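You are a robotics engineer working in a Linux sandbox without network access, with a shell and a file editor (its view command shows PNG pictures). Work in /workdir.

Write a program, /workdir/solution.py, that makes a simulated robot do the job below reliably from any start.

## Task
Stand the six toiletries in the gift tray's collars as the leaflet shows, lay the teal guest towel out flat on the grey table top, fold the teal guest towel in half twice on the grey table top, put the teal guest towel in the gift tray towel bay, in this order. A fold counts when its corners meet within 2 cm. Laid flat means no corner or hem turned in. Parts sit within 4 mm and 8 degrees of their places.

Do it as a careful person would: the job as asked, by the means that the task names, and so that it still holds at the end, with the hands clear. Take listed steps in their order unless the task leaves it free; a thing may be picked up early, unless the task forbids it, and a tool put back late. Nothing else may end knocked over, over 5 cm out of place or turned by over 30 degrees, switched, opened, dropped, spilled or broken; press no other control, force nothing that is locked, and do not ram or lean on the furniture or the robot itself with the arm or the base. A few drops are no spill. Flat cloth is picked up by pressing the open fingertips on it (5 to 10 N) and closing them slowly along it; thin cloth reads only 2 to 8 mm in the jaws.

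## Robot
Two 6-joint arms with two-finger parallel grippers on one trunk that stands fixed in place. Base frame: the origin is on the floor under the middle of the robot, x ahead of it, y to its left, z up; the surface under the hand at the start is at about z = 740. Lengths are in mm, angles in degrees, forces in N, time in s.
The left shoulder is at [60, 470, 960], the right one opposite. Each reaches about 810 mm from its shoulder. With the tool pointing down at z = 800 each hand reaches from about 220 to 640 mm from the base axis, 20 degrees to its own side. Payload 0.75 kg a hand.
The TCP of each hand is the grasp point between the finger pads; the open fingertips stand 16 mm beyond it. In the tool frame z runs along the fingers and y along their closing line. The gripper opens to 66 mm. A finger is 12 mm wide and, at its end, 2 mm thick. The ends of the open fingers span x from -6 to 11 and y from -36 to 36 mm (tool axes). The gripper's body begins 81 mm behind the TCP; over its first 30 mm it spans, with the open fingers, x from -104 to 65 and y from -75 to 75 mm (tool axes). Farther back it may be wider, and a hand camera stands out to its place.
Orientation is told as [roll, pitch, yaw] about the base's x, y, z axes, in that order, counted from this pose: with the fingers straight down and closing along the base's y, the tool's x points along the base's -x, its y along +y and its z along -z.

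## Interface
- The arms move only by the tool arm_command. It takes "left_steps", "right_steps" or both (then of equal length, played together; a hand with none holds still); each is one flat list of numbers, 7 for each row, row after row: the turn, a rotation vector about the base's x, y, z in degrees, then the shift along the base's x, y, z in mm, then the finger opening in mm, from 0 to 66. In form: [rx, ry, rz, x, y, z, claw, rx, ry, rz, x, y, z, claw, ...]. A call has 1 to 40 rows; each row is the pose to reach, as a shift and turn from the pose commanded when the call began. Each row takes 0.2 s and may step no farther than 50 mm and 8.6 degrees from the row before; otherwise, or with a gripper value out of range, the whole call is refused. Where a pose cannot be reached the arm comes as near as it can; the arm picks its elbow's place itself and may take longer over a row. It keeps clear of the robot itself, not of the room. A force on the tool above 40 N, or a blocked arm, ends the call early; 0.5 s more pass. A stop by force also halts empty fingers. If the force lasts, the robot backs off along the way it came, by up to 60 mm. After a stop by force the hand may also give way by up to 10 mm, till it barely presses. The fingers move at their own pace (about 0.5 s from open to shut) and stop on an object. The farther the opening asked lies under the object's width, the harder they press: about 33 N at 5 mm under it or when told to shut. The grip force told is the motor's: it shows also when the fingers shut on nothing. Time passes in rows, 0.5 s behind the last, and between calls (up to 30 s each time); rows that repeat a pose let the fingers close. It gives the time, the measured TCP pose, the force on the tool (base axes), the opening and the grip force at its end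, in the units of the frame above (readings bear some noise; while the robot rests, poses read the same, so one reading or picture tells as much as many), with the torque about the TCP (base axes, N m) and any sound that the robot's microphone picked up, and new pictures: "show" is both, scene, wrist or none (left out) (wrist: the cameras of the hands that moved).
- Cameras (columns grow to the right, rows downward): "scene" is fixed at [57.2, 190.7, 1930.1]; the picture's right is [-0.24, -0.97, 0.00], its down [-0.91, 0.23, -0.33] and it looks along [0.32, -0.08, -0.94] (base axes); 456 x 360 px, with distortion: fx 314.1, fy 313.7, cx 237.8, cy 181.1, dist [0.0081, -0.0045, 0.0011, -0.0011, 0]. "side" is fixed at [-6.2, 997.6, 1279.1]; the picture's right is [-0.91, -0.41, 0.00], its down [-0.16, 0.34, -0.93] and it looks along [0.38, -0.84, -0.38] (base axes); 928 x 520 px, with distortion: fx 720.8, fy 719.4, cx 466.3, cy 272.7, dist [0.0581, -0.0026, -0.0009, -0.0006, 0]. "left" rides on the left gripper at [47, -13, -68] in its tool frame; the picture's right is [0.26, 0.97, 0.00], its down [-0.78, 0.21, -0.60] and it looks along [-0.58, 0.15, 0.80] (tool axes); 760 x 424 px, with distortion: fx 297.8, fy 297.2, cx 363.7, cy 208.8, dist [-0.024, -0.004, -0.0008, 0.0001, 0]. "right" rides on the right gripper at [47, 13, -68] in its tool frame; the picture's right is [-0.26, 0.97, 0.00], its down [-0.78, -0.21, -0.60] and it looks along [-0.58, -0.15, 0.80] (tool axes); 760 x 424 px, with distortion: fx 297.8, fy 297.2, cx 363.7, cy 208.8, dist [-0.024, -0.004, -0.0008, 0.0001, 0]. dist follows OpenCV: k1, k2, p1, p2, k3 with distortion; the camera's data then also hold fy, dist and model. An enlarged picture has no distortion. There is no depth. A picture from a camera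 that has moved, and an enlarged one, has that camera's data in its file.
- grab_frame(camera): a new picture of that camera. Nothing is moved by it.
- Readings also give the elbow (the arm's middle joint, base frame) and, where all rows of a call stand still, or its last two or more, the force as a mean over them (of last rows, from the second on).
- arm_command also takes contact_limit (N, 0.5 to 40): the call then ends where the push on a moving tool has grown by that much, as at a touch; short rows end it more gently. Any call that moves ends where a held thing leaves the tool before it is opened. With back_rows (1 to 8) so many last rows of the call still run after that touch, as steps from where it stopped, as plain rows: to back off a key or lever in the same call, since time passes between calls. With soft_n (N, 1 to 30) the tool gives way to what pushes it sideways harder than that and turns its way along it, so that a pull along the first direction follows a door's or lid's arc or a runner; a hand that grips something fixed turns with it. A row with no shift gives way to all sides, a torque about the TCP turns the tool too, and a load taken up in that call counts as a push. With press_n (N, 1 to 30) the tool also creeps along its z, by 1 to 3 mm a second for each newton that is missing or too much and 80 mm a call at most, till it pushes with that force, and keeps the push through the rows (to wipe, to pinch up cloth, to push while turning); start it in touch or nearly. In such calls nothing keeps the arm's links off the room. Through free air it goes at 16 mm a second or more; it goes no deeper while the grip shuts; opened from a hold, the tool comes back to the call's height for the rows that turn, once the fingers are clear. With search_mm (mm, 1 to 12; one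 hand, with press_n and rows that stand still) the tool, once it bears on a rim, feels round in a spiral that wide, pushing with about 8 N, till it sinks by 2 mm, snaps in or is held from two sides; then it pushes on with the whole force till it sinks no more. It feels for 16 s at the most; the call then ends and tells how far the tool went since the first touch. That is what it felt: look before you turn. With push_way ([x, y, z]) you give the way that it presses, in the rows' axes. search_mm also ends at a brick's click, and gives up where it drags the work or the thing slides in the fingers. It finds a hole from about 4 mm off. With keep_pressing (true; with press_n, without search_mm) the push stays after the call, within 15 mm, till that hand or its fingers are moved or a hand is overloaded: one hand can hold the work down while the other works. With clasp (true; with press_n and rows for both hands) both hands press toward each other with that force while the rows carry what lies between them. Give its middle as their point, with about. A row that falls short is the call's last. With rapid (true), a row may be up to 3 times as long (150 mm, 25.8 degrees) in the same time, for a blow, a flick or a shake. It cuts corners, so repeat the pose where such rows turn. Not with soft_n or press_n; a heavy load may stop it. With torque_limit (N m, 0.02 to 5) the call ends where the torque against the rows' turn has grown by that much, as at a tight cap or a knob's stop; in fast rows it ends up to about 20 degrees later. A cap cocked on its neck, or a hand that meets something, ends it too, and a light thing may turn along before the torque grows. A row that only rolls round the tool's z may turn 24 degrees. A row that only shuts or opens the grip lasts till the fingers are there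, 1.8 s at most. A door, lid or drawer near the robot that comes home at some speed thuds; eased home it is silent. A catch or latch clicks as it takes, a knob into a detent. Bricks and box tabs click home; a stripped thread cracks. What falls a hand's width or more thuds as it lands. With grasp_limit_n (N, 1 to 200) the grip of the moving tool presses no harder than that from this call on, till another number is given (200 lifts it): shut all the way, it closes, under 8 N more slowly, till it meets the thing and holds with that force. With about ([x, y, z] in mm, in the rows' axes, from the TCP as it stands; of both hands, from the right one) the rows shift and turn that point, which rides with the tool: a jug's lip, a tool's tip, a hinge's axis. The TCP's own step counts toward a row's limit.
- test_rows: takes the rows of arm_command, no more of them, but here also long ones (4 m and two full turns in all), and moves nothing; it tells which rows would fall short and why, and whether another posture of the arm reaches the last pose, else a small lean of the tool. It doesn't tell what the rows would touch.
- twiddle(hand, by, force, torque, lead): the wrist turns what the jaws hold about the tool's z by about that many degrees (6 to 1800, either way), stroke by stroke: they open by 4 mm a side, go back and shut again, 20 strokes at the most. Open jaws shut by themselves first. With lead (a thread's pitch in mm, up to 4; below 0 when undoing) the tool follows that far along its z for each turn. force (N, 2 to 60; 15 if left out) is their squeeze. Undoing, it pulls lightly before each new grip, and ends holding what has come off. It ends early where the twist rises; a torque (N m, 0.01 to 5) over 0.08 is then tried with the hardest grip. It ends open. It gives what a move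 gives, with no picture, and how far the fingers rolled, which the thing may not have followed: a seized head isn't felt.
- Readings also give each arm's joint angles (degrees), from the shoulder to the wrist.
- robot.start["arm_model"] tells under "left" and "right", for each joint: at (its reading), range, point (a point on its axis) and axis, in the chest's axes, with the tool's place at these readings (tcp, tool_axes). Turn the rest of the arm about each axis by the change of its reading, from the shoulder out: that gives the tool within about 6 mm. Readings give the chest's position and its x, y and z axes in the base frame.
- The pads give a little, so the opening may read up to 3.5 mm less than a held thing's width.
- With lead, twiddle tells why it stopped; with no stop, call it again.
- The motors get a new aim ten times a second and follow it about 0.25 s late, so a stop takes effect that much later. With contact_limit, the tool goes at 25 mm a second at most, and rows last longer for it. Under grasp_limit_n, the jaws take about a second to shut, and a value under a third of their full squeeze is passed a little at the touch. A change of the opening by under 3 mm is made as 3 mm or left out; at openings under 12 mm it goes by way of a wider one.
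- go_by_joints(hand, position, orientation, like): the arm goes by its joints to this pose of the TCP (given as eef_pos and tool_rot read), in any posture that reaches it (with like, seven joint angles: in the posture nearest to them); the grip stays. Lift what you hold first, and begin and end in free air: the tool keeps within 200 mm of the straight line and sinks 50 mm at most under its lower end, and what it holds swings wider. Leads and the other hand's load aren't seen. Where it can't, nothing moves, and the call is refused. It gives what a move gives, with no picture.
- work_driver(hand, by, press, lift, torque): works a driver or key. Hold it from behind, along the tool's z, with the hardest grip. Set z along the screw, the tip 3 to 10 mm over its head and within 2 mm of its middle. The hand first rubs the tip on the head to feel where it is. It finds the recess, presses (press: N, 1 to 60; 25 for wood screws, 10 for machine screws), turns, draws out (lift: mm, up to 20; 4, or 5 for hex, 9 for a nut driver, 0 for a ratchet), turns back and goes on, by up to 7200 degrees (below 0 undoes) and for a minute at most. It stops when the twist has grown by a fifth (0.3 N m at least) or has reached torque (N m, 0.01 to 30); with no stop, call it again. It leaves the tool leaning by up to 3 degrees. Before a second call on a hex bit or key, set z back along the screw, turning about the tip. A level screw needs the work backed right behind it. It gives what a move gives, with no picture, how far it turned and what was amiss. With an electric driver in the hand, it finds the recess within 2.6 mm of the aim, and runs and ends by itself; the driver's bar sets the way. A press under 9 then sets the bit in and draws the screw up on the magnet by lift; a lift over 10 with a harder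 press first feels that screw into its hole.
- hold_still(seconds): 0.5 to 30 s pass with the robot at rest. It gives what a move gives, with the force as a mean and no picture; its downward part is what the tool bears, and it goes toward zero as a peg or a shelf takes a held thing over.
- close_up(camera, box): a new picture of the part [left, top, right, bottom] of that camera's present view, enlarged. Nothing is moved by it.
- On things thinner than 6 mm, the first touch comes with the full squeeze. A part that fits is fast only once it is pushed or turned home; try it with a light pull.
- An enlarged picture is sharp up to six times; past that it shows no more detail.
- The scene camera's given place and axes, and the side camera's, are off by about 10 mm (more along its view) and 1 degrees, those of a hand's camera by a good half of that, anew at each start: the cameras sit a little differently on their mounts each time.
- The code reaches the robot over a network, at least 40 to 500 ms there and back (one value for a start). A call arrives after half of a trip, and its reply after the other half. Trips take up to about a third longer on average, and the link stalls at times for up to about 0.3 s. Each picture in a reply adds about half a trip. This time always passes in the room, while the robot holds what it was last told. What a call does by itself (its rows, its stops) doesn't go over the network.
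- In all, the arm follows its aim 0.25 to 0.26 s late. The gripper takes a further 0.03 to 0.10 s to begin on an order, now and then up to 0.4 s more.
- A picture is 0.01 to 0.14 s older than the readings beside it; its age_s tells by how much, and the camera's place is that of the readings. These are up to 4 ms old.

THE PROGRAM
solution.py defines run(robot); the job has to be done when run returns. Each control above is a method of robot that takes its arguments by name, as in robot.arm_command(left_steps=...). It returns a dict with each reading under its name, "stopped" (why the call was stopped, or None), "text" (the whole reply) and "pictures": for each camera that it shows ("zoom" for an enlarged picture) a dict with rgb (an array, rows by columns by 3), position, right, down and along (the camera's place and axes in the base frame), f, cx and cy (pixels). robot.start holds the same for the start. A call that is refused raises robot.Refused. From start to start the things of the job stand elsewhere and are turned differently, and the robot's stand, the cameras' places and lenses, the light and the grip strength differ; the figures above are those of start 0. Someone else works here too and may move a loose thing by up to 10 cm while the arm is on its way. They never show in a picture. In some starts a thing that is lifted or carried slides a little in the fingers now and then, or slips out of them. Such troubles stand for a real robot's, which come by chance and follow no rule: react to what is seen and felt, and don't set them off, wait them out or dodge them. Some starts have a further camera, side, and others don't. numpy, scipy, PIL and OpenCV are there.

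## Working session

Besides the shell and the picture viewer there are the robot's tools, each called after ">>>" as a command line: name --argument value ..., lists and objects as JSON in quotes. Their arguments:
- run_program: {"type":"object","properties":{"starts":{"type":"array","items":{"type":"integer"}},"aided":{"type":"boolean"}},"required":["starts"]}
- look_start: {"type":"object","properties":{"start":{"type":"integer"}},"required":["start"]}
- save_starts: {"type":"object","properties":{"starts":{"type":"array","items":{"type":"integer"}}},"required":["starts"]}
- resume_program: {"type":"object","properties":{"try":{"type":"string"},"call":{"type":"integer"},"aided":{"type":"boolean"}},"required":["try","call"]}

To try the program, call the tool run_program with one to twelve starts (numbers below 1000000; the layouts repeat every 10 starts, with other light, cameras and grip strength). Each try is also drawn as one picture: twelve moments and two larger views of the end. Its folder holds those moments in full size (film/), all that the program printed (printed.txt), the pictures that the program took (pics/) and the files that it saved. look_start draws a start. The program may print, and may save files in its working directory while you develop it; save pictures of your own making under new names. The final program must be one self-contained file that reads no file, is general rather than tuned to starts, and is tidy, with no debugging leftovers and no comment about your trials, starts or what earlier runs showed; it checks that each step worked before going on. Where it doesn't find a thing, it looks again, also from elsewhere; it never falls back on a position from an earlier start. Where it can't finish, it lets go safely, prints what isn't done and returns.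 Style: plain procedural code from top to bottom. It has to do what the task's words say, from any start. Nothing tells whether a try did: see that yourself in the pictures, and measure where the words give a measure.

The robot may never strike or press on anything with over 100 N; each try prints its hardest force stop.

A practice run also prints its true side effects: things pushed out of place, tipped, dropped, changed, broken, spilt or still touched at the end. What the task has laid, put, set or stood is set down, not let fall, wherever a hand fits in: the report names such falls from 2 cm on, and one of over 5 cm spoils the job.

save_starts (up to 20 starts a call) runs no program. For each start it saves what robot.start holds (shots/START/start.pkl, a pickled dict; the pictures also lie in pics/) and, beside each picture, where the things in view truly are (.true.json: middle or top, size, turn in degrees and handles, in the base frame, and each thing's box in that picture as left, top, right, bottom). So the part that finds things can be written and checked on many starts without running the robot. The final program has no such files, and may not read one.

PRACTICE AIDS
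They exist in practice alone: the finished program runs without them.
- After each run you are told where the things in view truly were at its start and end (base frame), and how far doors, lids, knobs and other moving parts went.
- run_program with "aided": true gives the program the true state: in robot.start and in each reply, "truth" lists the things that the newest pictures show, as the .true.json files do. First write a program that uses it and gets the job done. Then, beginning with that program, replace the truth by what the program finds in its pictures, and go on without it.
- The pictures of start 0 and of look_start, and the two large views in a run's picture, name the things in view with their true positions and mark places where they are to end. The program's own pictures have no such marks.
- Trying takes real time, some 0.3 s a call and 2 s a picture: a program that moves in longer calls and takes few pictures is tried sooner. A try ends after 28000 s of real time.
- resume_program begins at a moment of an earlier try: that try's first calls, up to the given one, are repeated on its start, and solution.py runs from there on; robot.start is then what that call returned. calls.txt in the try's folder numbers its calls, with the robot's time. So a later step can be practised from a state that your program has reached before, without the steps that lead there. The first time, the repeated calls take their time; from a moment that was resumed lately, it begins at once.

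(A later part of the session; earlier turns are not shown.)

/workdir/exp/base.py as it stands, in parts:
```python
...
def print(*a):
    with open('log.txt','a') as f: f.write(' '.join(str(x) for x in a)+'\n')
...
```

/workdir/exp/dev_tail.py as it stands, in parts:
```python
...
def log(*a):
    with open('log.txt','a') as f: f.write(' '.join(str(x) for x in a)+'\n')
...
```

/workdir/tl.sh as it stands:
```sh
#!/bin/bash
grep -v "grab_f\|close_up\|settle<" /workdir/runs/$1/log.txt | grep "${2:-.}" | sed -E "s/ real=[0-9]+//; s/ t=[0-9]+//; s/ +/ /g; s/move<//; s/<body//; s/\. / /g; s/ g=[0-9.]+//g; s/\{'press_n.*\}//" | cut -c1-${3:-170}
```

>>> run_program --starts '[0,1,2,3,4,5,6,7,8,9]' --aided true

```text
start 0: the program ran to its end; ended at 2029 s after 1174 calls; force stops 0; side effects: none; picture: runs/051_start0/film.png
truly, at the start (base frame, mm): small shower gel bottle middle [404.0, 226.0, 783.0], turned 6.0 degrees; small bath foam bottle middle [337.0, 403.0, 783.0], turned -108.0 degrees; rose soap carton middle [345.0, 283.0, 775.0], turned -160.0 degrees; body butter jar middle [664.0, 196.0, 760.0], turned 5.0 degrees; lip balm stick middle [549.0, 191.0, 773.0], turned -90.0 degrees; bath oil vial middle [565.0, 140.0, 772.0], turned -149.0 degrees; teal guest towel middle [350.0, -66.0, 762.0], its own corners [[333.0, 12.0, 743.0], [299.0, -99.0, 747.0], [292.0, -217.0, 749.0], [383.0, 17.0, 746.0]], 25% lying open; grey table top top [528.0, -100.0, 740.0], turned 90.0 degrees; gift tray towel bay top [328.0, -410.0, 746.0], turned 90.0 degrees; gift tray middle [363.0, -410.0, 755.0], turned -90.0 degrees; gift set leaflet middle [665.0, -140.0, 873.0], turned -96.0 degrees; folded orange t-shirt middle [369.0, 1030.0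, 791.0], turned -90.0 degrees; folded orange t-shirt middle [370.0, 1025.0, 771.0], turned -89.0 degrees; folded orange t-shirt middle [368.0, 1032.0, 750.0], turned -91.0 degrees
truly, at the end (base frame, mm): small shower gel bottle middle [461.0, -297.0, 789.0], turned -14.0 degrees; small bath foam bottle middle [463.0, -337.0, 789.0], turned -120.0 degrees; rose soap carton middle [461.0, -391.0, 781.0], turned 90.0 degrees; body butter jar middle [462.0, -451.0, 766.0], turned -40.0 degrees; lip balm stick middle [460.0, -493.0, 779.0], turned -135.0 degrees; bath oil vial middle [461.0, -526.0, 778.0], turned 152.0 degrees; teal guest towel middle [317.0, -418.0, 762.0], its own corners [[239.0, -491.0, 755.0], [256.0, -510.0, 754.0], [236.0, -482.0, 772.0], [235.0, -464.0, 756.0]], 26% lying open; grey table top top [528.0, -100.0, 740.0], turned 90.0 degrees; gift tray towel bay top [324.0, -408.0, 746.0], turned 90.0 degrees; gift tray middle [359.0, -409.0, 755.0], turned -90.0 degrees

start 1: the program ran to its end; ended at 1840 s after 1034 calls; force stops 0; side effects: none; picture: runs/051_start1/film.png
truly, at the start (base frame, mm): small shower gel bottle middle [383.0, 390.0, 783.0], turned 75.0 degrees; small bath foam bottle middle [301.0, 250.0, 783.0], turned -65.0 degrees; rose soap carton middle [551.0, 297.0, 775.0], turned 161.0 degrees; body butter jar middle [328.0, 551.0, 760.0], turned -42.0 degrees; lip balm stick middle [395.0, 243.0, 773.0], turned -49.0 degrees; bath oil vial middle [421.0, 338.0, 772.0], turned -77.0 degrees; teal guest towel middle [494.0, 59.0, 763.0], its own corners [[453.0, 135.0, 743.0], [442.0, 30.0, 743.0], [499.0, -85.0, 743.0], [501.0, 133.0, 751.0]], 22% lying open; grey table top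 top [578.0, 50.0, 740.0], turned 90.0 degrees; gift tray towel bay top [378.0, -260.0, 746.0], turned 90.0 degrees; gift tray middle [413.0, -260.0, 755.0], turned -90.0 degrees
truly, at the end (base frame, mm): small shower gel bottle middle [512.0, -148.0, 789.0], turned 118.0 degrees; small bath foam bottle middle [511.0, -188.0, 789.0], turned 9.0 degrees; rose soap carton middle [511.0, -241.0, 781.0], turned 88.0 degrees; body butter jar middle [510.0, -302.0, 766.0], turned 165.0 degrees; lip balm stick middle [509.0, -345.0, 779.0], turned -50.0 degrees; bath oil vial middle [509.0, -376.0, 778.0], turned -96.0 degrees; teal guest towel middle [366.0, -268.0, 761.0], its own corners [[304.0, -349.0, 762.0], [297.0, -346.0, 766.0], [293.0, -358.0, 749.0], [315.0, -363.0, 762.0]], 27% lying open; grey table top top [578.0, 50.0, 740.0], turned 90.0 degrees; gift tray towel bay top [374.0, -259.0, 746.0], turned 89.0 degrees; gift tray middle [409.0, -259.0, 755.0], turned -91.0 degrees

start 2: the program ran to its end; ended at 820 s after 743 calls; force stops 0; side effects: none; picture: runs/051_start2/film.png
truly, at the start (base frame, mm): small shower gel bottle middle [459.0, 267.0, 783.0], turned -23.0 degrees; small bath foam bottle middle [376.0, 422.0, 783.0], turned -178.0 degrees; rose soap carton middle [388.0, 277.0, 775.0], turned 26.0 degrees; body butter jar middle [587.0, 319.0, 760.0], turned -4.0 degrees; lip balm stick middle [432.0, 26.0, 773.0], turned 161.0 degrees; bath oil vial middle [316.0, 249.0, 772.0], turned -89.0 degrees; teal guest towel middle [466.0, -22.0, 765.0], its own corners [[398.0, 113.0, 743.0], [397.0, -35.0, 744.0], [368.0, -99.0, 743.0], [525.0, 56.0, 766.0]], 25% lying open; grey table top top [528.0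, -100.0, 740.0], turned 90.0 degrees; gift tray towel bay top [328.0, -410.0, 746.0], turned 90.0 degrees; gift tray middle [363.0, -410.0, 755.0], turned -90.0 degrees
truly, at the end (base frame, mm): small shower gel bottle middle [439.0, -235.0, 789.0], turned -19.0 degrees; small bath foam bottle middle [442.0, -275.0, 789.0], turned 157.0 degrees; rose soap carton middle [326.0, -3.0, 766.0], turned -96.0 degrees; body butter jar middle [587.0, 319.0, 760.0], turned -4.0 degrees; lip balm stick middle [432.0, 26.0, 773.0], turned 161.0 degrees; bath oil vial middle [316.0, 249.0, 772.0], turned -89.0 degrees; teal guest towel middle [466.0, -22.0, 765.0], its own corners [[398.0, 113.0, 743.0], [397.0, -35.0, 744.0], [368.0, -99.0, 743.0], [525.0, 56.0, 766.0]], 25% lying open; grey table top top [528.0, -100.0, 740.0], turned 90.0 degrees; gift tray towel bay top [311.0, -358.0, 746.0], turned 95.0 degrees; gift tray middle [346.0, -355.0, 755.0], turned -85.0 degrees; gift set leaflet middle [743.0, -199.0, 873.0], turned -93.0 degrees
failed

start 3: the program ran to its end; ended at 2144 s after 1101 calls; force stops 0; side effects: none; picture: runs/051_start3/film.png
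truly, at the start (base frame, mm): small shower gel bottle middle [376.0, 194.0, 783.0], turned -1.0 degrees; small bath foam bottle middle [289.0, 106.0, 783.0], turned 83.0 degrees; rose soap carton middle [463.0, 451.0, 775.0], turned -19.0 degrees; body butter jar middle [371.0, 474.0, 760.0], turned -73.0 degrees; lip balm stick middle [327.0, 321.0, 773.0], turned -27.0 degrees; bath oil vial middle [456.0, 303.0, 772.0], turned -76.0 degrees; teal guest towel middle [413.0, 78.0, 764.0], its own corners [[409.0, 170.0, 743.0], [353.0, 70.0, 743.0], [336.0, -48.0, 745.0], [441.0, 131.0, 785.0]], 23% lying open; grey table top top [528.0, 0.0, 740.0], turned 90.0 degrees; gift tray towel bay top [328.0, -310.0, 746.0], turned 90.0 degrees; gift tray middle [363.0, -310.0, 755.0], turned -90.0 degrees
truly, at the end (base frame, mm): small shower gel bottle middle [466.0, -196.0, 789.0], turned 44.0 degrees; small bath foam bottle middle [465.0, -236.0, 789.0], turned 97.0 degrees; rose soap carton middle [467.0, -289.0, 781.0], turned -89.0 degrees; body butter jar middle [467.0, -350.0, 766.0], turned -119.0 degrees; lip balm stick middle [467.0, -392.0, 779.0], turned -43.0 degrees; bath oil vial middle [467.0, -424.0, 778.0], turned -47.0 degrees; teal guest towel middle [333.0, -321.0, 764.0], its own corners [[254.0, -392.0, 757.0], [251.0, -386.0, 769.0], [269.0, -386.0, 749.0], [270.0, -400.0, 767.0]], 23% lying open; grey table top top [528.0, 0.0, 740.0], turned 90.0 degrees; gift tray towel bay top [329.0, -309.0, 746.0], turned 90.0 degrees; gift tray middle [364.0, -309.0, 755.0], turned -90.0 degrees

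start 4: the program ran to its end; ended at 2647 s after 1445 calls; force stops 0; side effects: none; picture: runs/051_start4/film.png
truly, at the start (base frame, mm): small shower gel bottle middle [235.0, 135.0, 783.0], turned 0.0 degrees; small bath foam bottle middle [358.0, 194.0, 783.0], turned -62.0 degrees; rose soap carton middle [485.0, 322.0, 775.0], turned -39.0 degrees; body butter jar middle [384.0, 310.0, 760.0], turned 85.0 degrees; lip balm stick middle [307.0, 203.0, 773.0], turned -31.0 degrees; bath oil vial middle [424.0, 175.0, 772.0], turned 145.0 degrees; teal guest towel middle [437.0, -62.0, 763.0], its own corners [[453.0, 15.0, 743.0], [384.0, -62.0, 743.0], [354.0, -191.0, 746.0], [492.0, 0.0, 776.0]], 23% lying open; grey table top top [528.0, -100.0, 740.0], turned 90.0 degrees; gift tray towel bay top [328.0, -410.0, 746.0], turned 90.0 degrees; gift set leaflet middle [630.0, -201.0, 873.0], turned -92.0 degrees; gift tray middle [363.0, -410.0, 755.0], turned -90.0 degrees
truly, at the end (base frame, mm): small shower gel bottle middle [467.0, -297.0, 789.0], turned -30.0 degrees; small bath foam bottle middle [468.0, -338.0, 789.0], turned -78.0 degrees; rose soap carton middle [467.0, -391.0, 781.0], turned -90.0 degrees; body butter jar middle [467.0, -451.0, 766.0], turned 85.0 degrees; lip balm stick middle [467.0, -493.0, 779.0], turned -18.0 degrees; bath oil vial middle [467.0, -524.0, 778.0], turned 129.0 degrees; teal guest towel middle [314.0, -428.0, 763.0], its own corners [[240.0, -492.0, 769.0], [245.0, -504.0, 771.0], [248.0, -509.0, 760.0], [258.0, -503.0, 756.0]], 23% lying open; grey table top top [528.0, -100.0, 740.0], turned 90.0 degrees; gift tray towel bay top [330.0, -410.0, 746.0], turned 90.0 degrees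; gift tray middle [365.0, -410.0, 755.0], turned -90.0 degrees

start 5: the program ran to its end; ended at 2011 s after 1100 calls; force stops 0; side effects: none; picture: runs/051_start5/film.png
truly, at the start (base frame, mm): small shower gel bottle middle [331.0, 207.0, 783.0], turned -180.0 degrees; small bath foam bottle middle [604.0, 280.0, 783.0], turned 174.0 degrees; rose soap carton middle [248.0, 127.0, 775.0], turned -129.0 degrees; body butter jar middle [405.0, 505.0, 760.0], turned 37.0 degrees; lip balm stick middle [470.0, 314.0, 773.0], turned -5.0 degrees; bath oil vial middle [387.0, 397.0, 772.0], turned -114.0 degrees; teal guest towel middle [426.0, 37.0, 763.0], its own corners [[430.0, 118.0, 743.0], [364.0, 31.0, 743.0], [350.0, -80.0, 743.0], [460.0, 94.0, 767.0]], 24% lying open; grey table top top [528.0, 0.0, 740.0], turned 90.0 degrees; gift tray towel bay top [328.0, -310.0, 746.0], turned 90.0 degrees; gift tray middle [363.0, -310.0, 755.0], turned -90.0 degrees; gift set leaflet middle [632.0, -94.0, 873.0], turned -86.0 degrees
truly, at the end (base frame, mm): small shower gel bottle middle [467.0, -203.0, 789.0], turned -166.0 degrees; small bath foam bottle middle [466.0, -243.0, 789.0], turned 155.0 degrees; rose soap carton middle [466.0, -295.0, 781.0], turned -90.0 degrees; body butter jar middle [467.0, -355.0, 766.0], turned -8.0 degrees; lip balm stick middle [465.0, -398.0, 779.0], turned -57.0 degrees; bath oil vial middle [466.0, -429.0, 778.0], turned -130.0 degrees; teal guest towel middle [377.0, 76.0, 745.0], its own corners [[209.0, 224.0, 748.0], [496.0, 274.0, 747.0], [442.0, -67.0, 743.0], [328.0, -66.0, 743.0]], 87% lying open; grey table top top [528.0, 0.0, 740.0], turned 90.0 degrees; gift tray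 towel bay top [329.0, -313.0, 746.0], turned 90.0 degrees; gift set leaflet middle [632.0, -94.0, 873.0], turned -86.0 degrees; gift tray middle [364.0, -313.0, 755.0], turned -90.0 degrees
failed

start 6: the program ran to its end; ended at 1996 s after 1142 calls; force stops 0; side effects: none; picture: runs/051_start6/film.png
truly, at the start (base frame, mm): small shower gel bottle middle [350.0, 229.0, 783.0], turned -61.0 degrees; small bath foam bottle middle [420.0, 474.0, 783.0], turned -28.0 degrees; rose soap carton middle [550.0, 139.0, 775.0], turned -123.0 degrees; body butter jar middle [353.0, 147.0, 760.0], turned 10.0 degrees; lip balm stick middle [657.0, 324.0, 773.0], turned -133.0 degrees; bath oil vial middle [437.0, 264.0, 772.0], turned 11.0 degrees; teal guest towel middle [467.0, 1.0, 763.0], its own corners [[428.0, 80.0, 743.0], [416.0, -29.0, 743.0], [480.0, -146.0, 744.0], [485.0, 84.0, 751.0]], 22% lying open; grey table top top [628.0, 0.0, 740.0], turned 90.0 degrees; gift tray towel bay top [428.0, -310.0, 746.0], turned 90.0 degrees; gift tray middle [463.0, -310.0, 755.0], turned -90.0 degrees
truly, at the end (base frame, mm): small shower gel bottle middle [566.0, -197.0, 789.0], turned -48.0 degrees; small bath foam bottle middle [565.0, -237.0, 789.0], turned -59.0 degrees; rose soap carton middle [566.0, -291.0, 781.0], turned -89.0 degrees; body butter jar middle [567.0, -350.0, 766.0], turned 39.0 degrees; lip balm stick middle [567.0, -392.0, 779.0], turned -149.0 degrees; bath oil vial middle [567.0, -424.0, 778.0], turned 10.0 degrees; teal guest towel middle [429.0, -328.0, 763.0], its own corners [[349.0, -396.0, 754.0], [354.0, -413.0, 749.0], [371.0, -398.0, 771.0], [382.0, -413.0, 764.0]], 24% lying open; grey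 table top top [628.0, 0.0, 740.0], turned 90.0 degrees; gift tray towel bay top [429.0, -310.0, 746.0], turned 90.0 degrees; gift tray middle [464.0, -309.0, 755.0], turned -90.0 degrees

start 7: the program ran to its end; ended at 2203 s after 1113 calls; force stops 0; side effects: none; picture: runs/051_start7/film.png
truly, at the start (base frame, mm): small shower gel bottle middle [601.0, 364.0, 783.0], turned 160.0 degrees; small bath foam bottle middle [347.0, 56.0, 783.0], turned -140.0 degrees; rose soap carton middle [392.0, 288.0, 775.0], turned -168.0 degrees; body butter jar middle [484.0, 290.0, 760.0], turned -180.0 degrees; lip balm stick middle [403.0, 89.0, 773.0], turned -122.0 degrees; bath oil vial middle [569.0, 123.0, 772.0], turned -107.0 degrees; teal guest towel middle [491.0, 12.0, 763.0], its own corners [[491.0, 92.0, 743.0], [435.0, 4.0, 743.0], [422.0, -125.0, 748.0], [542.0, 89.0, 748.0]], 23% lying open; grey table top top [578.0, -50.0, 740.0], turned 90.0 degrees; gift tray towel bay top [378.0, -360.0, 746.0], turned 90.0 degrees; gift tray middle [413.0, -360.0, 755.0], turned -90.0 degrees; gift set leaflet middle [747.0, -27.0, 873.0], turned -77.0 degrees
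truly, at the end (base frame, mm): small shower gel bottle middle [516.0, -248.0, 789.0], turned 141.0 degrees; small bath foam bottle middle [516.0, -287.0, 789.0], turned -111.0 degrees; rose soap carton middle [517.0, -340.0, 781.0], turned 90.0 degrees; body butter jar middle [516.0, -400.0, 766.0], turned -119.0 degrees; lip balm stick middle [516.0, -444.0, 779.0], turned -95.0 degrees; bath oil vial middle [515.0, -475.0, 778.0], turned -80.0 degrees; teal guest towel middle [372.0, -362.0, 762.0], its own corners [[296.0, -424.0, 766.0], [297.0, -438.0, 760.0], [298.0, -437.0, 754.0], [304.0, -438.0, 749.0]], 24% lying open; grey table top top [578.0, -50.0, 740.0], turned 90.0 degrees; gift tray towel bay top [379.0, -359.0, 746.0], turned 90.0 degrees; gift tray middle [414.0, -359.0, 755.0], turned -90.0 degrees

start 8: the program ran to its end; ended at 2513 s after 1347 calls; force stops 0; side effects: none; picture: runs/051_start8/film.png
truly, at the start (base frame, mm): small shower gel bottle middle [365.0, 186.0, 783.0], turned 171.0 degrees; small bath foam bottle middle [486.0, 189.0, 783.0], turned 138.0 degrees; rose soap carton middle [456.0, 260.0, 775.0], turned -11.0 degrees; body butter jar middle [483.0, 16.0, 760.0], turned 115.0 degrees; lip balm stick middle [462.0, 317.0, 773.0], turned 52.0 degrees; bath oil vial middle [294.0, 125.0, 772.0], turned 94.0 degrees; teal guest towel middle [362.0, -147.0, 764.0], its own corners [[359.0, -67.0, 743.0], [306.0, -154.0, 743.0], [308.0, -286.0, 743.0], [415.0, -75.0, 753.0]], 23% lying open; grey table top top [528.0, -150.0, 740.0], turned 90.0 degrees; gift tray towel bay top [328.0, -460.0, 746.0], turned 90.0 degrees; gift tray middle [363.0, -460.0, 755.0], turned -90.0 degrees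; gift set leaflet middle [708.0, -93.0, 873.0], turned -81.0 degrees
truly, at the end (base frame, mm): small shower gel bottle middle [468.0, -348.0, 789.0], turned -173.0 degrees; small bath foam bottle middle [468.0, -388.0, 789.0], turned 167.0 degrees; rose soap carton middle [466.0, -442.0, 781.0], turned -90.0 degrees; body butter jar middle [467.0, -500.0, 766.0], turned 160.0 degrees; lip balm stick middle [466.0, -544.0, 779.0], turned 7.0 degrees; bath oil vial middle [466.0, -575.0, 778.0], turned 109.0 degrees; teal guest towel middle [369.0, 103.0, 743.0], its own corners [[230.0, 288.0, 743.0], [522.0, 273.0, 748.0], [513.0, -81.0, 746.0], [219.0, -70.0, 743.0]], 100% lying open; grey table top top [528.0, -150.0, 740.0], turned 90.0 degrees; gift tray towel bay top [330.0, -459.0, 746.0], turned 90.0 degrees; gift set leaflet middle [708.0, -93.0, 873.0], turned -81.0 degrees; bath bead box middle [798.0, 450.0, 777.0], turned -97.0 degrees; gift tray middle [365.0, -459.0, 755.0], turned -90.0 degrees
failed

start 9: the program ran to its end; ended at 1984 s after 1104 calls; force stops 0; side effects: none; picture: runs/051_start9/film.png
truly, at the start (base frame, mm): small shower gel bottle middle [323.0, 174.0, 783.0], turned -100.0 degrees; small bath foam bottle middle [418.0, 210.0, 783.0], turned 65.0 degrees; rose soap carton middle [560.0, 125.0, 775.0], turned 84.0 degrees; body butter jar middle [418.0, 56.0, 760.0], turned 114.0 degrees; lip balm stick middle [387.0, -16.0, 773.0], turned 167.0 degrees; bath oil vial middle [488.0, 65.0, 772.0], turned 117.0 degrees; teal guest towel middle [510.0, -163.0, 763.0], its own corners [[491.0, -81.0, 743.0], [454.0, -178.0, 743.0], [457.0, -306.0, 749.0], [539.0, -93.0, 750.0]], 23%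 lying open; grey table top top [578.0, -150.0, 740.0], turned 90.0 degrees; gift tray towel bay top [378.0, -460.0, 746.0], turned 90.0 degrees; gift tray middle [413.0, -460.0, 755.0], turned -90.0 degrees
truly, at the end (base frame, mm): small shower gel bottle middle [513.0, -348.0, 789.0], turned -84.0 degrees; small bath foam bottle middle [513.0, -388.0, 789.0], turned 35.0 degrees; rose soap carton middle [513.0, -442.0, 781.0], turned 90.0 degrees; body butter jar middle [513.0, -501.0, 766.0], turned 158.0 degrees; lip balm stick middle [513.0, -545.0, 779.0], turned -163.0 degrees; bath oil vial middle [514.0, -575.0, 778.0], turned 161.0 degrees; teal guest towel middle [372.0, -444.0, 763.0], its own corners [[294.0, -540.0, 749.0], [284.0, -540.0, 762.0], [298.0, -545.0, 767.0], [426.0, -338.0, 749.0]], 29% lying open; grey table top top [578.0, -150.0, 740.0], turned 90.0 degrees; gift tray towel bay top [377.0, -460.0, 746.0], turned 90.0 degrees; gift tray middle [412.0, -460.0, 755.0], turned -90.0 degrees
```

```bash
cd /workdir; for i in 0 1 2 3 4 5 6 7 8 9; do echo "-- $i"; grep -E "^RES|GiveUp:|Error" runs/051_start$i/log.txt | sed -E 's/ +/ /g; s/\. / /g; s/\.\]/]/g; s/\.0//g; s/^(RES0 [0-9]+ [0-9]+ [0-9.]+).*/\1/' | tr '\n' '|' | sed 's/|RES0/\nRES0/g' | cut -c1-260; echo; done
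```

```text
-- 0
RES0 290 1698 1|RES1 0 [10 -2] [8 2] [357, 146, 356, 145]|RES2 18 [8 2] [15 1] [ 1 13] [178, 155, 171, 150]
RES0 405 2266 0.99|RES1 -7 [ -6 -26] [-2 5] [354, 139, 356, 139]|RES2 32 [-1 5] [-7 31] [-1 17] [173, 147, 168, 159]|RES3 True 51 [-17 19] [-21 46] [-20 28] [317, -418, 762] [359, -409, 755]|

-- 1
RES0 100 566 1|RES1 0 [9 0] [5 4] [356, 144, 353, 146]|RES2 22 [4 4] [16 3] [ 1 19] [177, 149, 170, 150]
RES0 214 1314 1|RES1 0 [ 8 -2] [-10 9] None
RES0 232 1079 0.98|RES1 -7 [ 3 -11] [28 -5] [351, 153, 358, 144]|RES2 28 [28 -5] [15 7] [ 8 11] [171, 157, 175, 160]|RES3 True 25 [22 -5] [11 9] [ 4 12] [366, -268, 761] [409, -259, 755]|

-- 2
<run_path>.GiveUp: the soap could not be stood in its collar|

-- 3
RES0 342 1734 0.99|RES1 -7 [ 7 -8] [18 -4] [357, 153, 355, 144]|RES2 39 [17 -4] [-4 12] [-15 19] [164, 160, 164, 157]
RES0 300 1684 0.98|RES1 0 [ -3 -13] [9 4] [355, 150, 356, 148]|RES2 21 [9 3] [-6 17] [-4 18] [177, 155, 164, 158]|RES3 True 24 [ 1 -14] [-15 -6] [-18 0] [333, -321, 764] [364, -309, 755]|

-- 4
RES0 256 1567 1|RES1 -7 [ -3 -11] [-5 -3] [356, 141, 351, 133]|RES2 15 [-5 -3] [-5 2] [-5 12] [181, 141, 168, 146]
RES0 314 1594 1|RES1 0 [ 3 -4] [13 -1] [355, 137, 351, 135]|RES2 36 [14 -1] [10 7] [-8 27] None
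RES0 140 808 1|RES1 -7 [ -8 -14] [ 1 -5] [363, 135, 352, 138]|RES2 17 [-1 -6] [-10 8] [-3 9] None
RES0 192 1006 1|RES1 -7 [ 0 -8] [-9 -1] [356, 140, 352, 134]|RES2 15 [-8 -1] [-6 2] [-11 10] [177, 143, 156, 143]|RES3 True 21 [-10 -6] [-13 -1] [-18 11] [314, -428, 763] [365, -410, 755]|

-- 5
RES0 99 500 0.99|RES1 0 [-4 -2] [9 5] [357, 151, 358, 144]|RES2 13 [9 5] [-3 0] [-2 12] [178, 155, 162, 156]|<run_path>.GiveUp: the towel does not come to lie flat|

-- 6
RES0 453 2459 0.99|RES1 0 [16 -6] [ 7 11] [352, 142, 354, 148]|RES2 21 [8 9] [20 5] [ 3 17] [176, 152, 172, 163]
RES0 204 1011 1|RES1 -7 [ 4 -5] [5 4] [354, 145, 354, 143]|RES2 30 [5 3] [29 -8] [23 6] [169, 168, 156, 149]|RES3 True 37 [-5 17] [28 0] [17 15] [429, -328, 763] [464, -309, 755]|

-- 7
RES0 101 598 1|RES1 0 [16 -6] [13 1] [357, 145, 353, 151]|RES2 24 [13 2] [13 -5] [-4 12] [182, 152, 173, 163]
RES0 178 1158 0.99|RES1 -7 [ 255 -122] [60 6] None
RES0 72 326 1|RES1 0 [7 3] [-25 4] [356, 149, 351, 146]|RES2 40 [-25 4] [-24 0] [-34 21] [178, 160, 166, 151]
RES0 159 942 1|RES1 0 [ 1 -6] [-4 3] [353, 146, 352, 140]|RES2 14 [-4 3] [-1 3] [-5 13] [177, 150, 171, 152]|RES3 True 16 [-6 1] [-7 0] [-8 14] [372, -362, 762] [414, -359, 755]|

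-- 8
RES0 307 1622 0.99|RES1 -7 [-21 -11] [-40 -4] None
RES0 158 883 1|RES1 -7 [ 1 -13] [17 1] [355, 146, 355, 137]|RES2 40 [17 2] [-8 19] [-16 24] None|<run_path>.GiveUp: the towel does not come to lie flat|

-- 9
RES0 496 2585 1|RES1 -7 [ -4 -17] [ 6 -7] [363, 147, 352, 144]|RES2 26 [ 7 -6] [-9 14] [-7 10] None
RES0 119 598 1|RES1 0 [7 2] [5 9] [355, 140, 348, 147]|RES2 37 [5 9] [12 8] [-3 37] [186, 136, 168, 158]|RES3 True 247 [-10 0] [ 4 -5] [132 202] [372, -444, 763] [412, -460, 755]|
```

```bash
cd /workdir && python3 sv2.py 8 250 051_start9:0:20,051_start6:0:20 && for i in 0 1 3 4 5 6 7 8 9; do grep "PINCH" runs/051_start$i/log.txt | sed -E 's/.*PINCH ([12]) (\(.*\)) (True|False) (.*)/\4\1:\3/' ; done | sort | uniq -c
```

```text
     19 fold_over1:True
     22 fold_over2:True
      6 lay_flat2:False
    122 lay_flat2:True
      7 put_in_bay1:True
      1 take_anywhere1:False
     71 take_anywhere1:True
      4 take_tail1:False
    107 take_tail1:True
```

View /workdir/v/a.png

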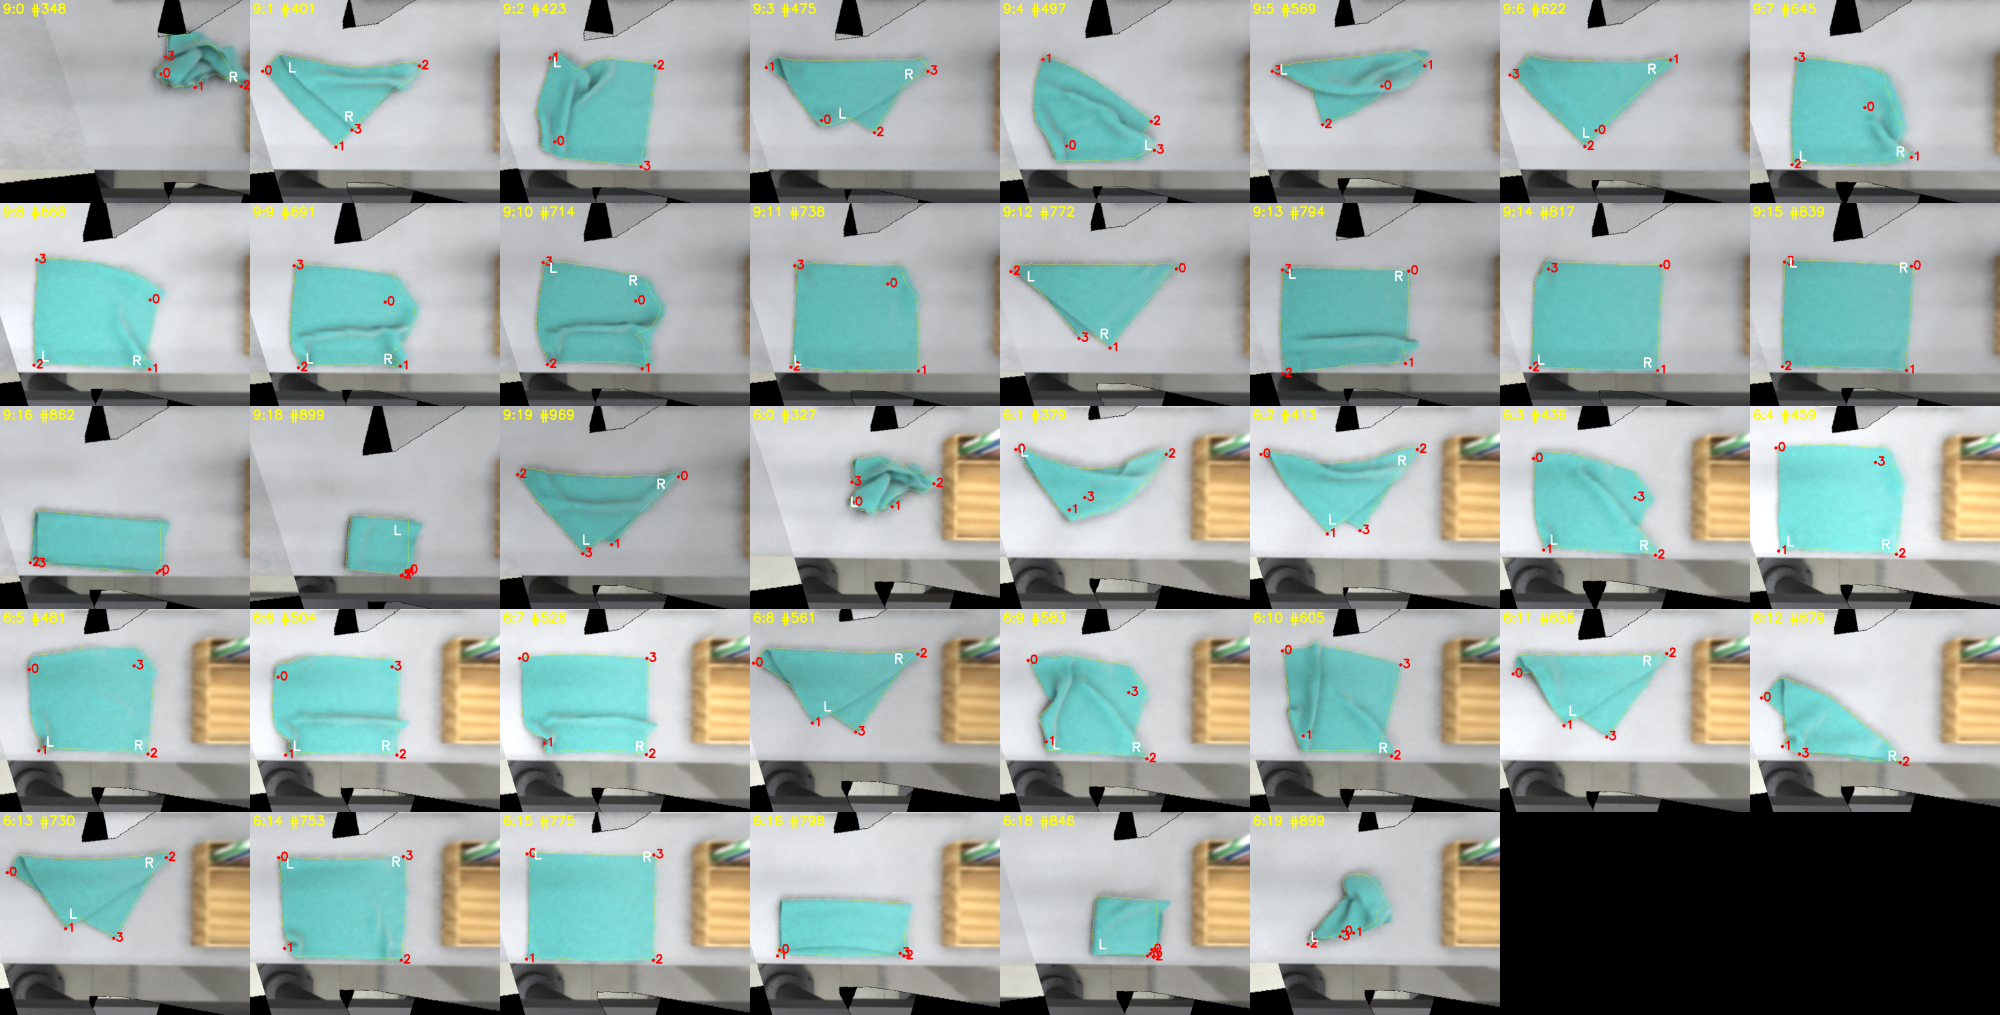

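```bash
cd /workdir && awk '/MARK  668/,/MARK  691/' runs/051_start9/log.txt | grep -v "grab_f" | sed -E "s/ real=[0-9]+//; s/ t=[0-9]+//; s/ +/ /g; s/move<//; s/\. / /g; s/ g=[0-9.]+//g; s/\{'press_n.*\}//; s/<lay_flat.*al//" | cut -c1-200 | tail -16; python3 sv2.py 8 250 051_start5:3:24,051_start8:17:37
```

```text
 sight left [247.6 243.2 740 ] -> [246.1 241.7 740 ] true [244 274 741.]
 sight right [238.2 -12 740 ] -> [237.4 -11.6 740 ] true [233 -44 743.]
#679 press<pinch<pinch_0<pinch_ l n=10 [264.3 230.6 743.6] F=[-1.3 7.7 9.5] o=4.1 r n=10 [259 3.6 747.2] F=[ -3.9 -13.2 10.7] o=8.9  
#680 set_claws<pinch<pinch_0<pinch_ l n=2 [264.2 230.3 743.6] F=[-1.3 7 8.5] o=4.1 r n=2 [259 3.7 747.2] F=[ -2.9 -12.8 10.2] o=8.9 
 bites [array([20.1, 21.6]), array([ 18.3, -19.8])] [4.1, 8.9] PINCH 2 () True lay_flat
#681 together<sweep<lift_abreast l n=22 [ 352.9 200.1 1090.8] F=[-9.2 7.1 -6.4] o=4.1 r n=22 [ 347.1 0.1 1086.2] F=[3.9 8.8 1.2] o=7.4 
 lifted (214.66972691523074, 360) True [[312.0, 210.0, 28.0, 253.0], [231.0, 29.0, 215.0, 347.0]]
#683 together<sweep<spread_out l n=19 [ 526.4 214.8 1004.3] F=[-11.7 5.2 -4.2] o=4.1 r n=19 [529.3 -18.1 997.3] F=[15.1 15.3 3.8] o=7.4 
#684 together<sweep<spread_out l n=14 [269.4 218.2 759.9] F=[ 2 -0.9 2.8] o=4.1 r n=14 [265.9 -18.2 765.6] F=[1.9 3.4 3.2] o=7.2 
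#685 together<release<release_ l n=4 [270.8 235 762.8] F=[ 3.6 -6.6 -5.1] o=41.5 r n=4 [268.9 -35.2 764.6] F=[ 5 11.2 -4.6] o=42.2 
#686 together<release<release_ l n=5 [270.8 234.3 833.9] F=[-2 -0.1 -5.1] o=41.5 r n=5 [271.2 -33.8 835.7] F=[-0.6 -0.1 -5.6] o=42.2 
#687 stand_off<survey_towel<survey_ l n=2 [272.3 234 879.9] F=[-2.1 -0.5 -5.9] o=65.5 r n=2 [271 -33.7 880.9] F=[ 0 -1.4 -4.5] o=66.0 
#688 travel<stand_off l n=15 [ 330.6 385.3 1128.4] F=[-6.7 -0.1 -6.6] o=65.5 
#689 travel<stand_off r n=15 [ 334 -184.9 1135.6] F=[-2.5 -1.4 -5.5] o=66.0 
SHOW [[421, -10, 743], [240, -52, 743], [236, 234, 743], [522, 245, 743]] open 0.81 top 780.0 hems [(108, 5), (274, 7), (276, 7)]
MARK 691
```

View /workdir/v/a.png

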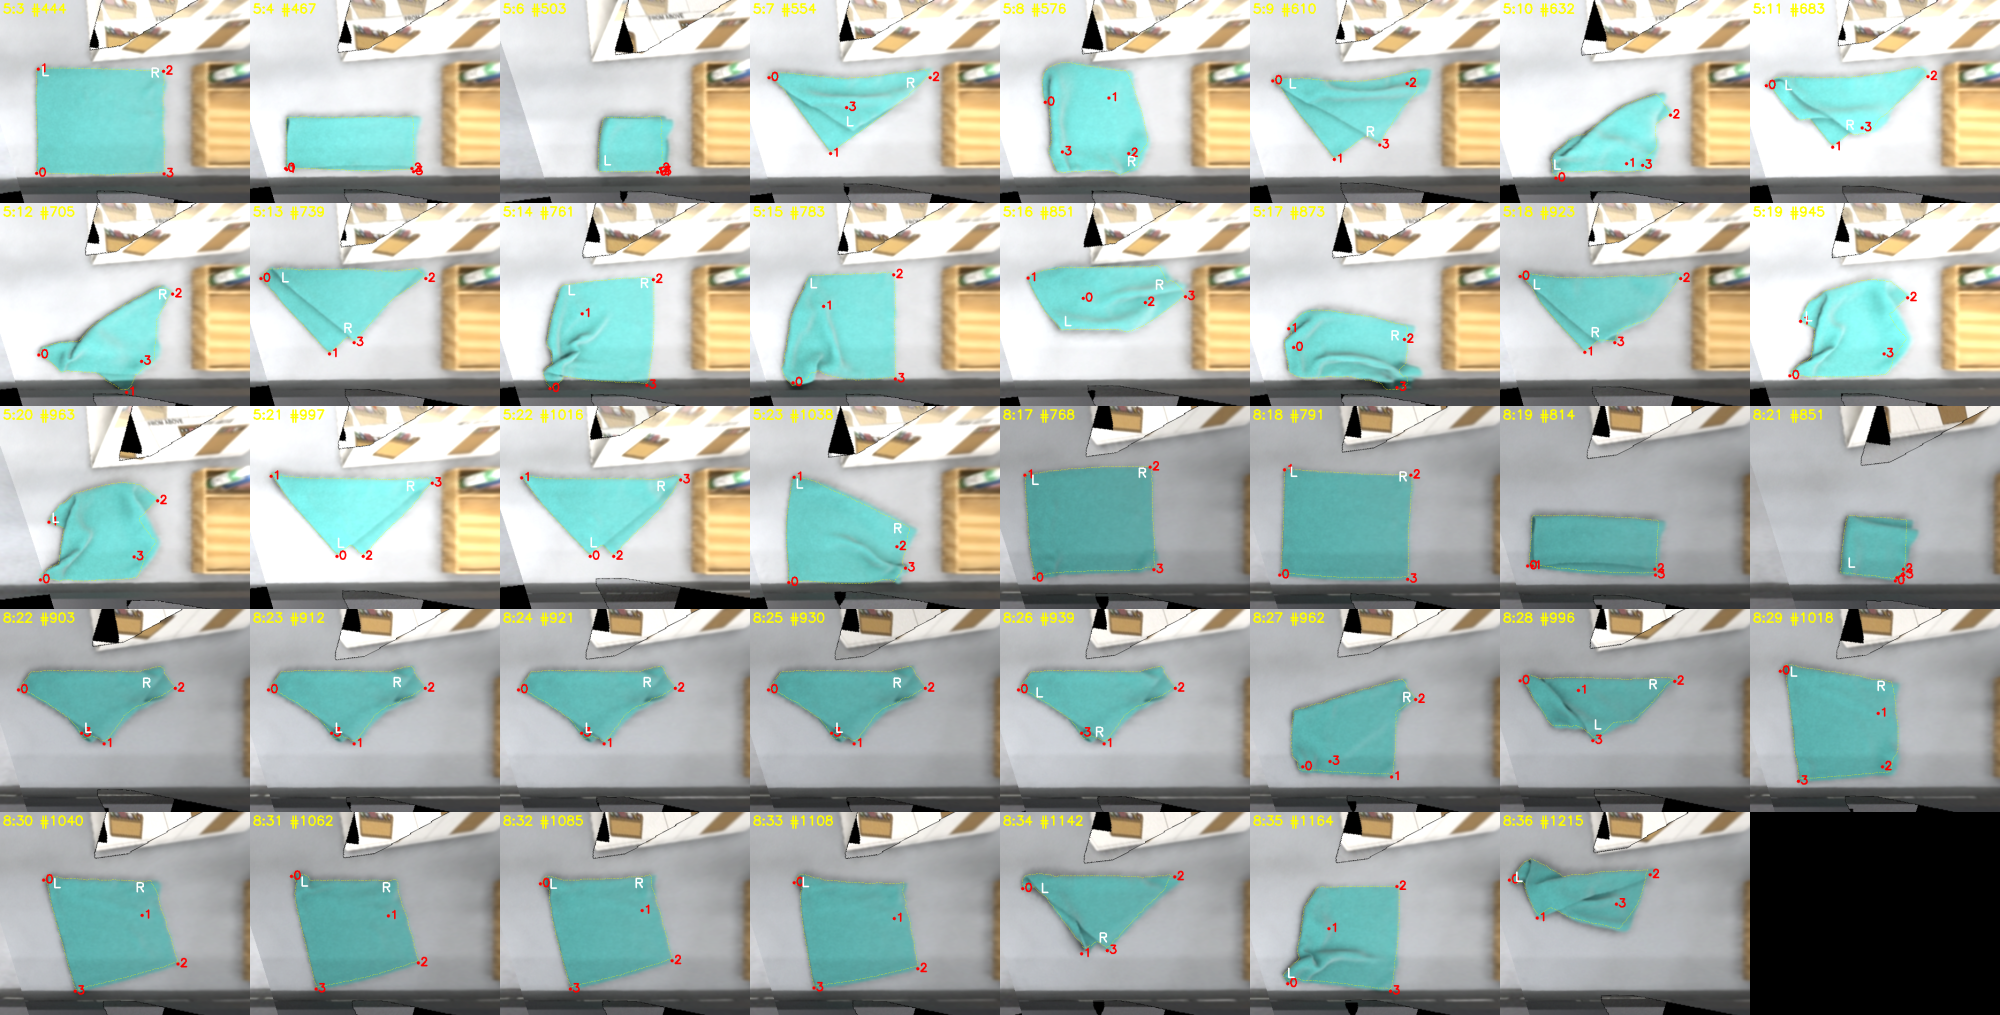

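```bash
cd /workdir && cat > an1.py <<'EOF'
import re,sys,numpy as np
np.set_printoptions(linewidth=200,suppress=True,precision=0)
vec=lambda s:np.array([float(v) for v in s.split()])
f=lambda v:'('+','.join('%d'%round(x) for x in v)+')'
print('err | close-t | mark-t | press-t | shut-press | land-low | held-hand | lowmove(seen->land) | low after, top after | opening')
for run in sys.argv[2:]:
    L=open(f'runs/{run}/log.txt').read().splitlines()
    for i,l in enumerate(L):
        if l.startswith('SHOW'): last=l
        if l.startswith('===== fold '+sys.argv[1]):
            seg=[]
            for m in L[i+1:]:
                if m.startswith('====='): break
                seg.append(m)
                if m.startswith('SHOW'): break
            if not seg or not seg[-1].startswith('SHOW'): continue
            g=lambda x:np.array(eval(re.search(r'\[\[.*?\]\]',x).group(0)))
            A,B=g(last),g(seg[-1]); land=[m for m in seg if m.startswith('   landed')][0]; LC=g(land); hp=eval(land.split('[[')[0][10:])
            for n,h in enumerate(('left','right')[:len(hp)]):
                ss=[re.findall(r'\[([^\]]*)\]',m) for m in seg if m.startswith('   sight '+h)]
                bad=[len(x)<3 for x in ss]; ss=[x if len(x)==3 else [x[0],x[0],x[1]] for x in ss]
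                (sp,seen,t0),(_,close,t1),(mk,mseen,t2)=[[vec(v) for v in x] for x in ss]
                pr=[vec(re.search(h[0]+r' n=\d+ \[([^\]]*)\]',m).group(1)) for m in seg if 'press<' in m or 'set_claws' in m]
                u=np.linalg.norm(A-t0,axis=1).argmin(); w=np.linalg.norm(A[:,:2]-mk[:2],axis=1).argmin(); H=np.array(hp[n][0])
                print(run[-1],h[0],f((B[u]-B[w])[:2]),'|',f((close-t1)[:2])+'?'*bad[1],f((mseen-t2)[:2])+'?'*bad[2],'|',f((pr[0]-t1)[:2]),f((pr[-1]-pr[0])[:2]),'|',f((H-LC[w])[:2]),f(LC[u]-H),'|',f((LC[w]-t2)[:2]),f((B[w]-LC[w])[:2]),f((B[u]-LC[u])[:2]),hp[n][1])
EOF
python3 an1.py 1 051_start{0,1,3,4,5,6,7,8,9} | sort -s -k2,2
```

```text
0 l (10,-2) | (-3,-26) (-7,-30) | (-11,-25) (-1,-2) | (23,-28) (3,22,12) | (-1,0) (0,0) (-16,4) 3.2
0 l (-6,-26) | (-3,-27) (-12,-48) | (-9,-28) (4,-2) | (14,-52) (11,15,-6) | (0,-3) (0,0) (-31,11) 4.1
1 l (9,0) | (-8,-22) (-10,-25) | (-16,-22) (2,-1) | (19,-22) (8,20,12) | (-1,0) (0,0) (-18,2) 3.5
1 l (8,-2) | (-8,-21) (-10,-27) | (-15,-19) (3,-3) | (17,-23) (8,24,10) | (0,0) (0,0) (-17,-3) 2.5
1 l (3,-11) | (-8,-24) (-12,-38) | (-16,-26) (0,-2) | (16,-44) (10,32,16) | (0,0) (0,0) (-23,1) 2.5
3 l (7,-8) | (10,-35) (5,-37) | (5,-34) (2,-4) | (32,-41) (-14,30,6) | (0,0) (0,0) (-11,3) 2.7
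3 l (-3,-13) | (10,-34) (4,-48) | (2,-34) (2,-3) | (34,-47) (13,18,-8) | (-1,0) (0,1) (-50,17) 3.0
4 l (-3,-11) | (10,-27) (3,-30) | (4,-28) (2,-4) | (29,-37) (-5,22,-3) | (-1,0) (1,-1) (-26,3) 2.6
4 l (3,-4) | (9,-28) (5,-29) | (5,-31) (2,-3) | (29,-31) (-2,18,14) | (0,0) (0,-1) (-24,8) 2.4
4 l (-8,-14) | (8,-29) (4,-30) | (2,-31) (4,-1) | (32,-37) (4,19,-10) | (-1,-1) (1,-1) (-43,3) 4.5
4 l (0,-8) | (13,-27) (3,-30) | (6,-28) (2,-3) | (31,-38) (-3,22,16) | (0,0) (0,-1) (-28,7) 2.4
5 l (-4,-2) | (3,-21) (1,-26) | (-5,-20) (0,-2) | (31,-25) (6,17,-4) | (-1,0) (0,0) (-41,6) 5.3
6 l (16,-6) | (7,-29) (5,-28) | (0,-29) (-1,-4) | (32,-28) (-10,21,-4) | (-1,0) (0,0) (-6,1) 2.2
6 l (4,-5) | (8,-28) (4,-29) | (0,-28) (1,-2) | (35,-33) (5,18,-5) | (-3,0) (0,0) (-36,10) 2.7
7 l (16,-6) | (3,-22) (-1,-27) | (-4,-23) (-2,-1) | (30,-26) (-5,23,-7) | (-2,-1) (0,0) (-9,-3) 2.6
7 l (255,-122) | (2,-24) (-5,-24) | (-1,-26) (2,-3) | (17,-33) (237,-89,-20) | (4,-1) (0,0) (1,0) 0.7
7 l (7,3) | (2,-24) (0,-27) | (-4,-25) (3,-2) | (27,-25) (-2,19,10) | (-1,-1) (0,0) (-18,9) 2.4
7 l (1,-6) | (4,-23) (1,-24) | (-2,-24) (4,-5) | (31,-26) (1,19,0) | (-2,1) (0,-1) (-31,0) 2.6
8 l (-21,-11) | (1,-25) (-4,-29) | (-6,-24) (0,-3) | (22,-38) (-9,24,2) | (1,1) (-1,-2) (-35,1) 4.3
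8 l (1,-13) | (4,-24) (-3,-31) | (1,-25) (0,-1) | (20,-38) (0,17,18) | (0,0) (0,0) (-19,8) 3.1
9 l (-4,-17) | (4,-26) (-2,-36)? | (-2,-27) (2,-4) | (24,-44) (11,14,-9) | (0,0) (1,1) (-38,14) 3.8
9 l (7,2) | (5,-26) (1,-27) | (-1,-28) (0,-3) | (26,-26) (-7,30,10) | (0,-1) (-1,1) (-13,-1) 2.6
0 r (8,2) | (-5,15) (-7,23) | (-10,18) (-1,6) | (23,24) (8,-13,12) | (-1,0) (0,0) (-23,-9) 4.1
0 r (-2,5) | (-6,17) (-9,24) | (-11,20) (1,5) | (25,19) (7,-9,14) | (-5,-2) (1,-1) (-33,-6) 3.5
1 r (5,4) | (-5,22) (-7,28) | (-10,26) (4,3) | (23,34) (6,-9,13) | (-2,0) (0,0) (-24,-21) 2.2
1 r (-10,9) | (-6,23) (-9,27) | (-9,26) (3,3) | (21,33) (8,-16,3) | (-4,-1) (0,1) (-39,-7) 2.5
1 r (28,-5) | (-4,24) (7,24)? | (-6,29) (0,6) | (33,24) (12,-20,-5) | (-2,0) (0,0) (-17,-9) 2.5
3 r (18,-4) | (8,9) (0,23) | (3,15) (2,6) | (31,22) (-3,-9,11) | (-2,0) (0,0) (-10,-17) 2.4
3 r (9,4) | (8,8) (-1,28) | (4,13) (0,5) | (25,30) (1,-2,16) | (-2,0) (0,0) (-17,-24) 3.0
4 r (-5,-3) | (15,13) (12,23) | (9,16) (0,4) | (43,18) (-10,-12,11) | (-3,0) (1,0) (-37,-9) 3.5
4 r (13,-1) | (15,14) (14,24) | (10,18) (0,4) | (40,28) (-9,-15,10) | (0,0) (0,-1) (-18,-15) 2.2
4 r (1,-5) | (13,14) (14,23) | (6,17) (-2,5) | (45,18) (-2,-19,3) | (-4,-1) (0,-1) (-42,-5) 5.1
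4 r (-9,-1) | (12,16) (9,24) | (6,20) (0,4) | (38,22) (-9,-17,7) | (-4,0) (0,-1) (-38,-7) 4.8
5 r (9,5) | (4,21) (4,25) | (-4,22) (2,3) | (33,25) (-3,-17,14) | (0,0) (0,0) (-21,-3) 2.5
6 r (7,11) | (3,15) (7,25) | (4,18) (-2,5) | (23,41) (9,-5,7) | (0,-1) (0,1) (-25,-24) 2.9
6 r (5,4) | (3,18) (5,24) | (4,20) (0,8) | (23,30) (6,-11,1) | (0,0) (0,0) (-24,-15) 3.0
7 r (13,1) | (6,18) (2,30) | (-2,25) (4,4) | (34,28) (-3,-21,21) | (-3,0) (0,0) (-18,-6) 2.4
7 r (60,6) | (4,17) (34,27)? | (-4,21) (0,3) | (76,30) (-1,-13,15) | (-14,0) (0,0) (-15,-11) 2.4
7 r (-25,4) | (7,20) (-2,28) | (5,30) (3,7) | (28,37) (6,-22,13) | (-5,-1) (1,0) (-58,-11) 4.1
7 r (-4,3) | (4,16) (-1,26) | (-3,22) (4,2) | (29,28) (-5,-14,16) | (-1,-1) (0,0) (-28,-11) 3.6
8 r (-40,-4) | (8,17) (5,20) | (4,24) (0,8) | (40,20) (-3,-18,9) | (-9,-1) (-1,0) (-78,-6) 3.5
8 r (17,1) | (9,17) (7,22) | (4,17) (2,6) | (34,12) (-7,-9,-1) | (-1,0) (1,0) (-9,-2) 2.5
9 r (6,-7) | (4,17) (-1,26) | (-1,21) (0,6) | (39,20) (-2,-8,12) | (-10,1) (1,-1) (-30,-20) 2.4
9 r (5,9) | (4,16) (2,27) | (0,22) (-1,4) | (29,34) (5,-19,-2) | (0,0) (0,0) (-29,-6) 3.6
err | close-t | mark-t | press-t | shut-press | land-low | held-hand | lowmove(seen->land) | low after, top after | opening
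```

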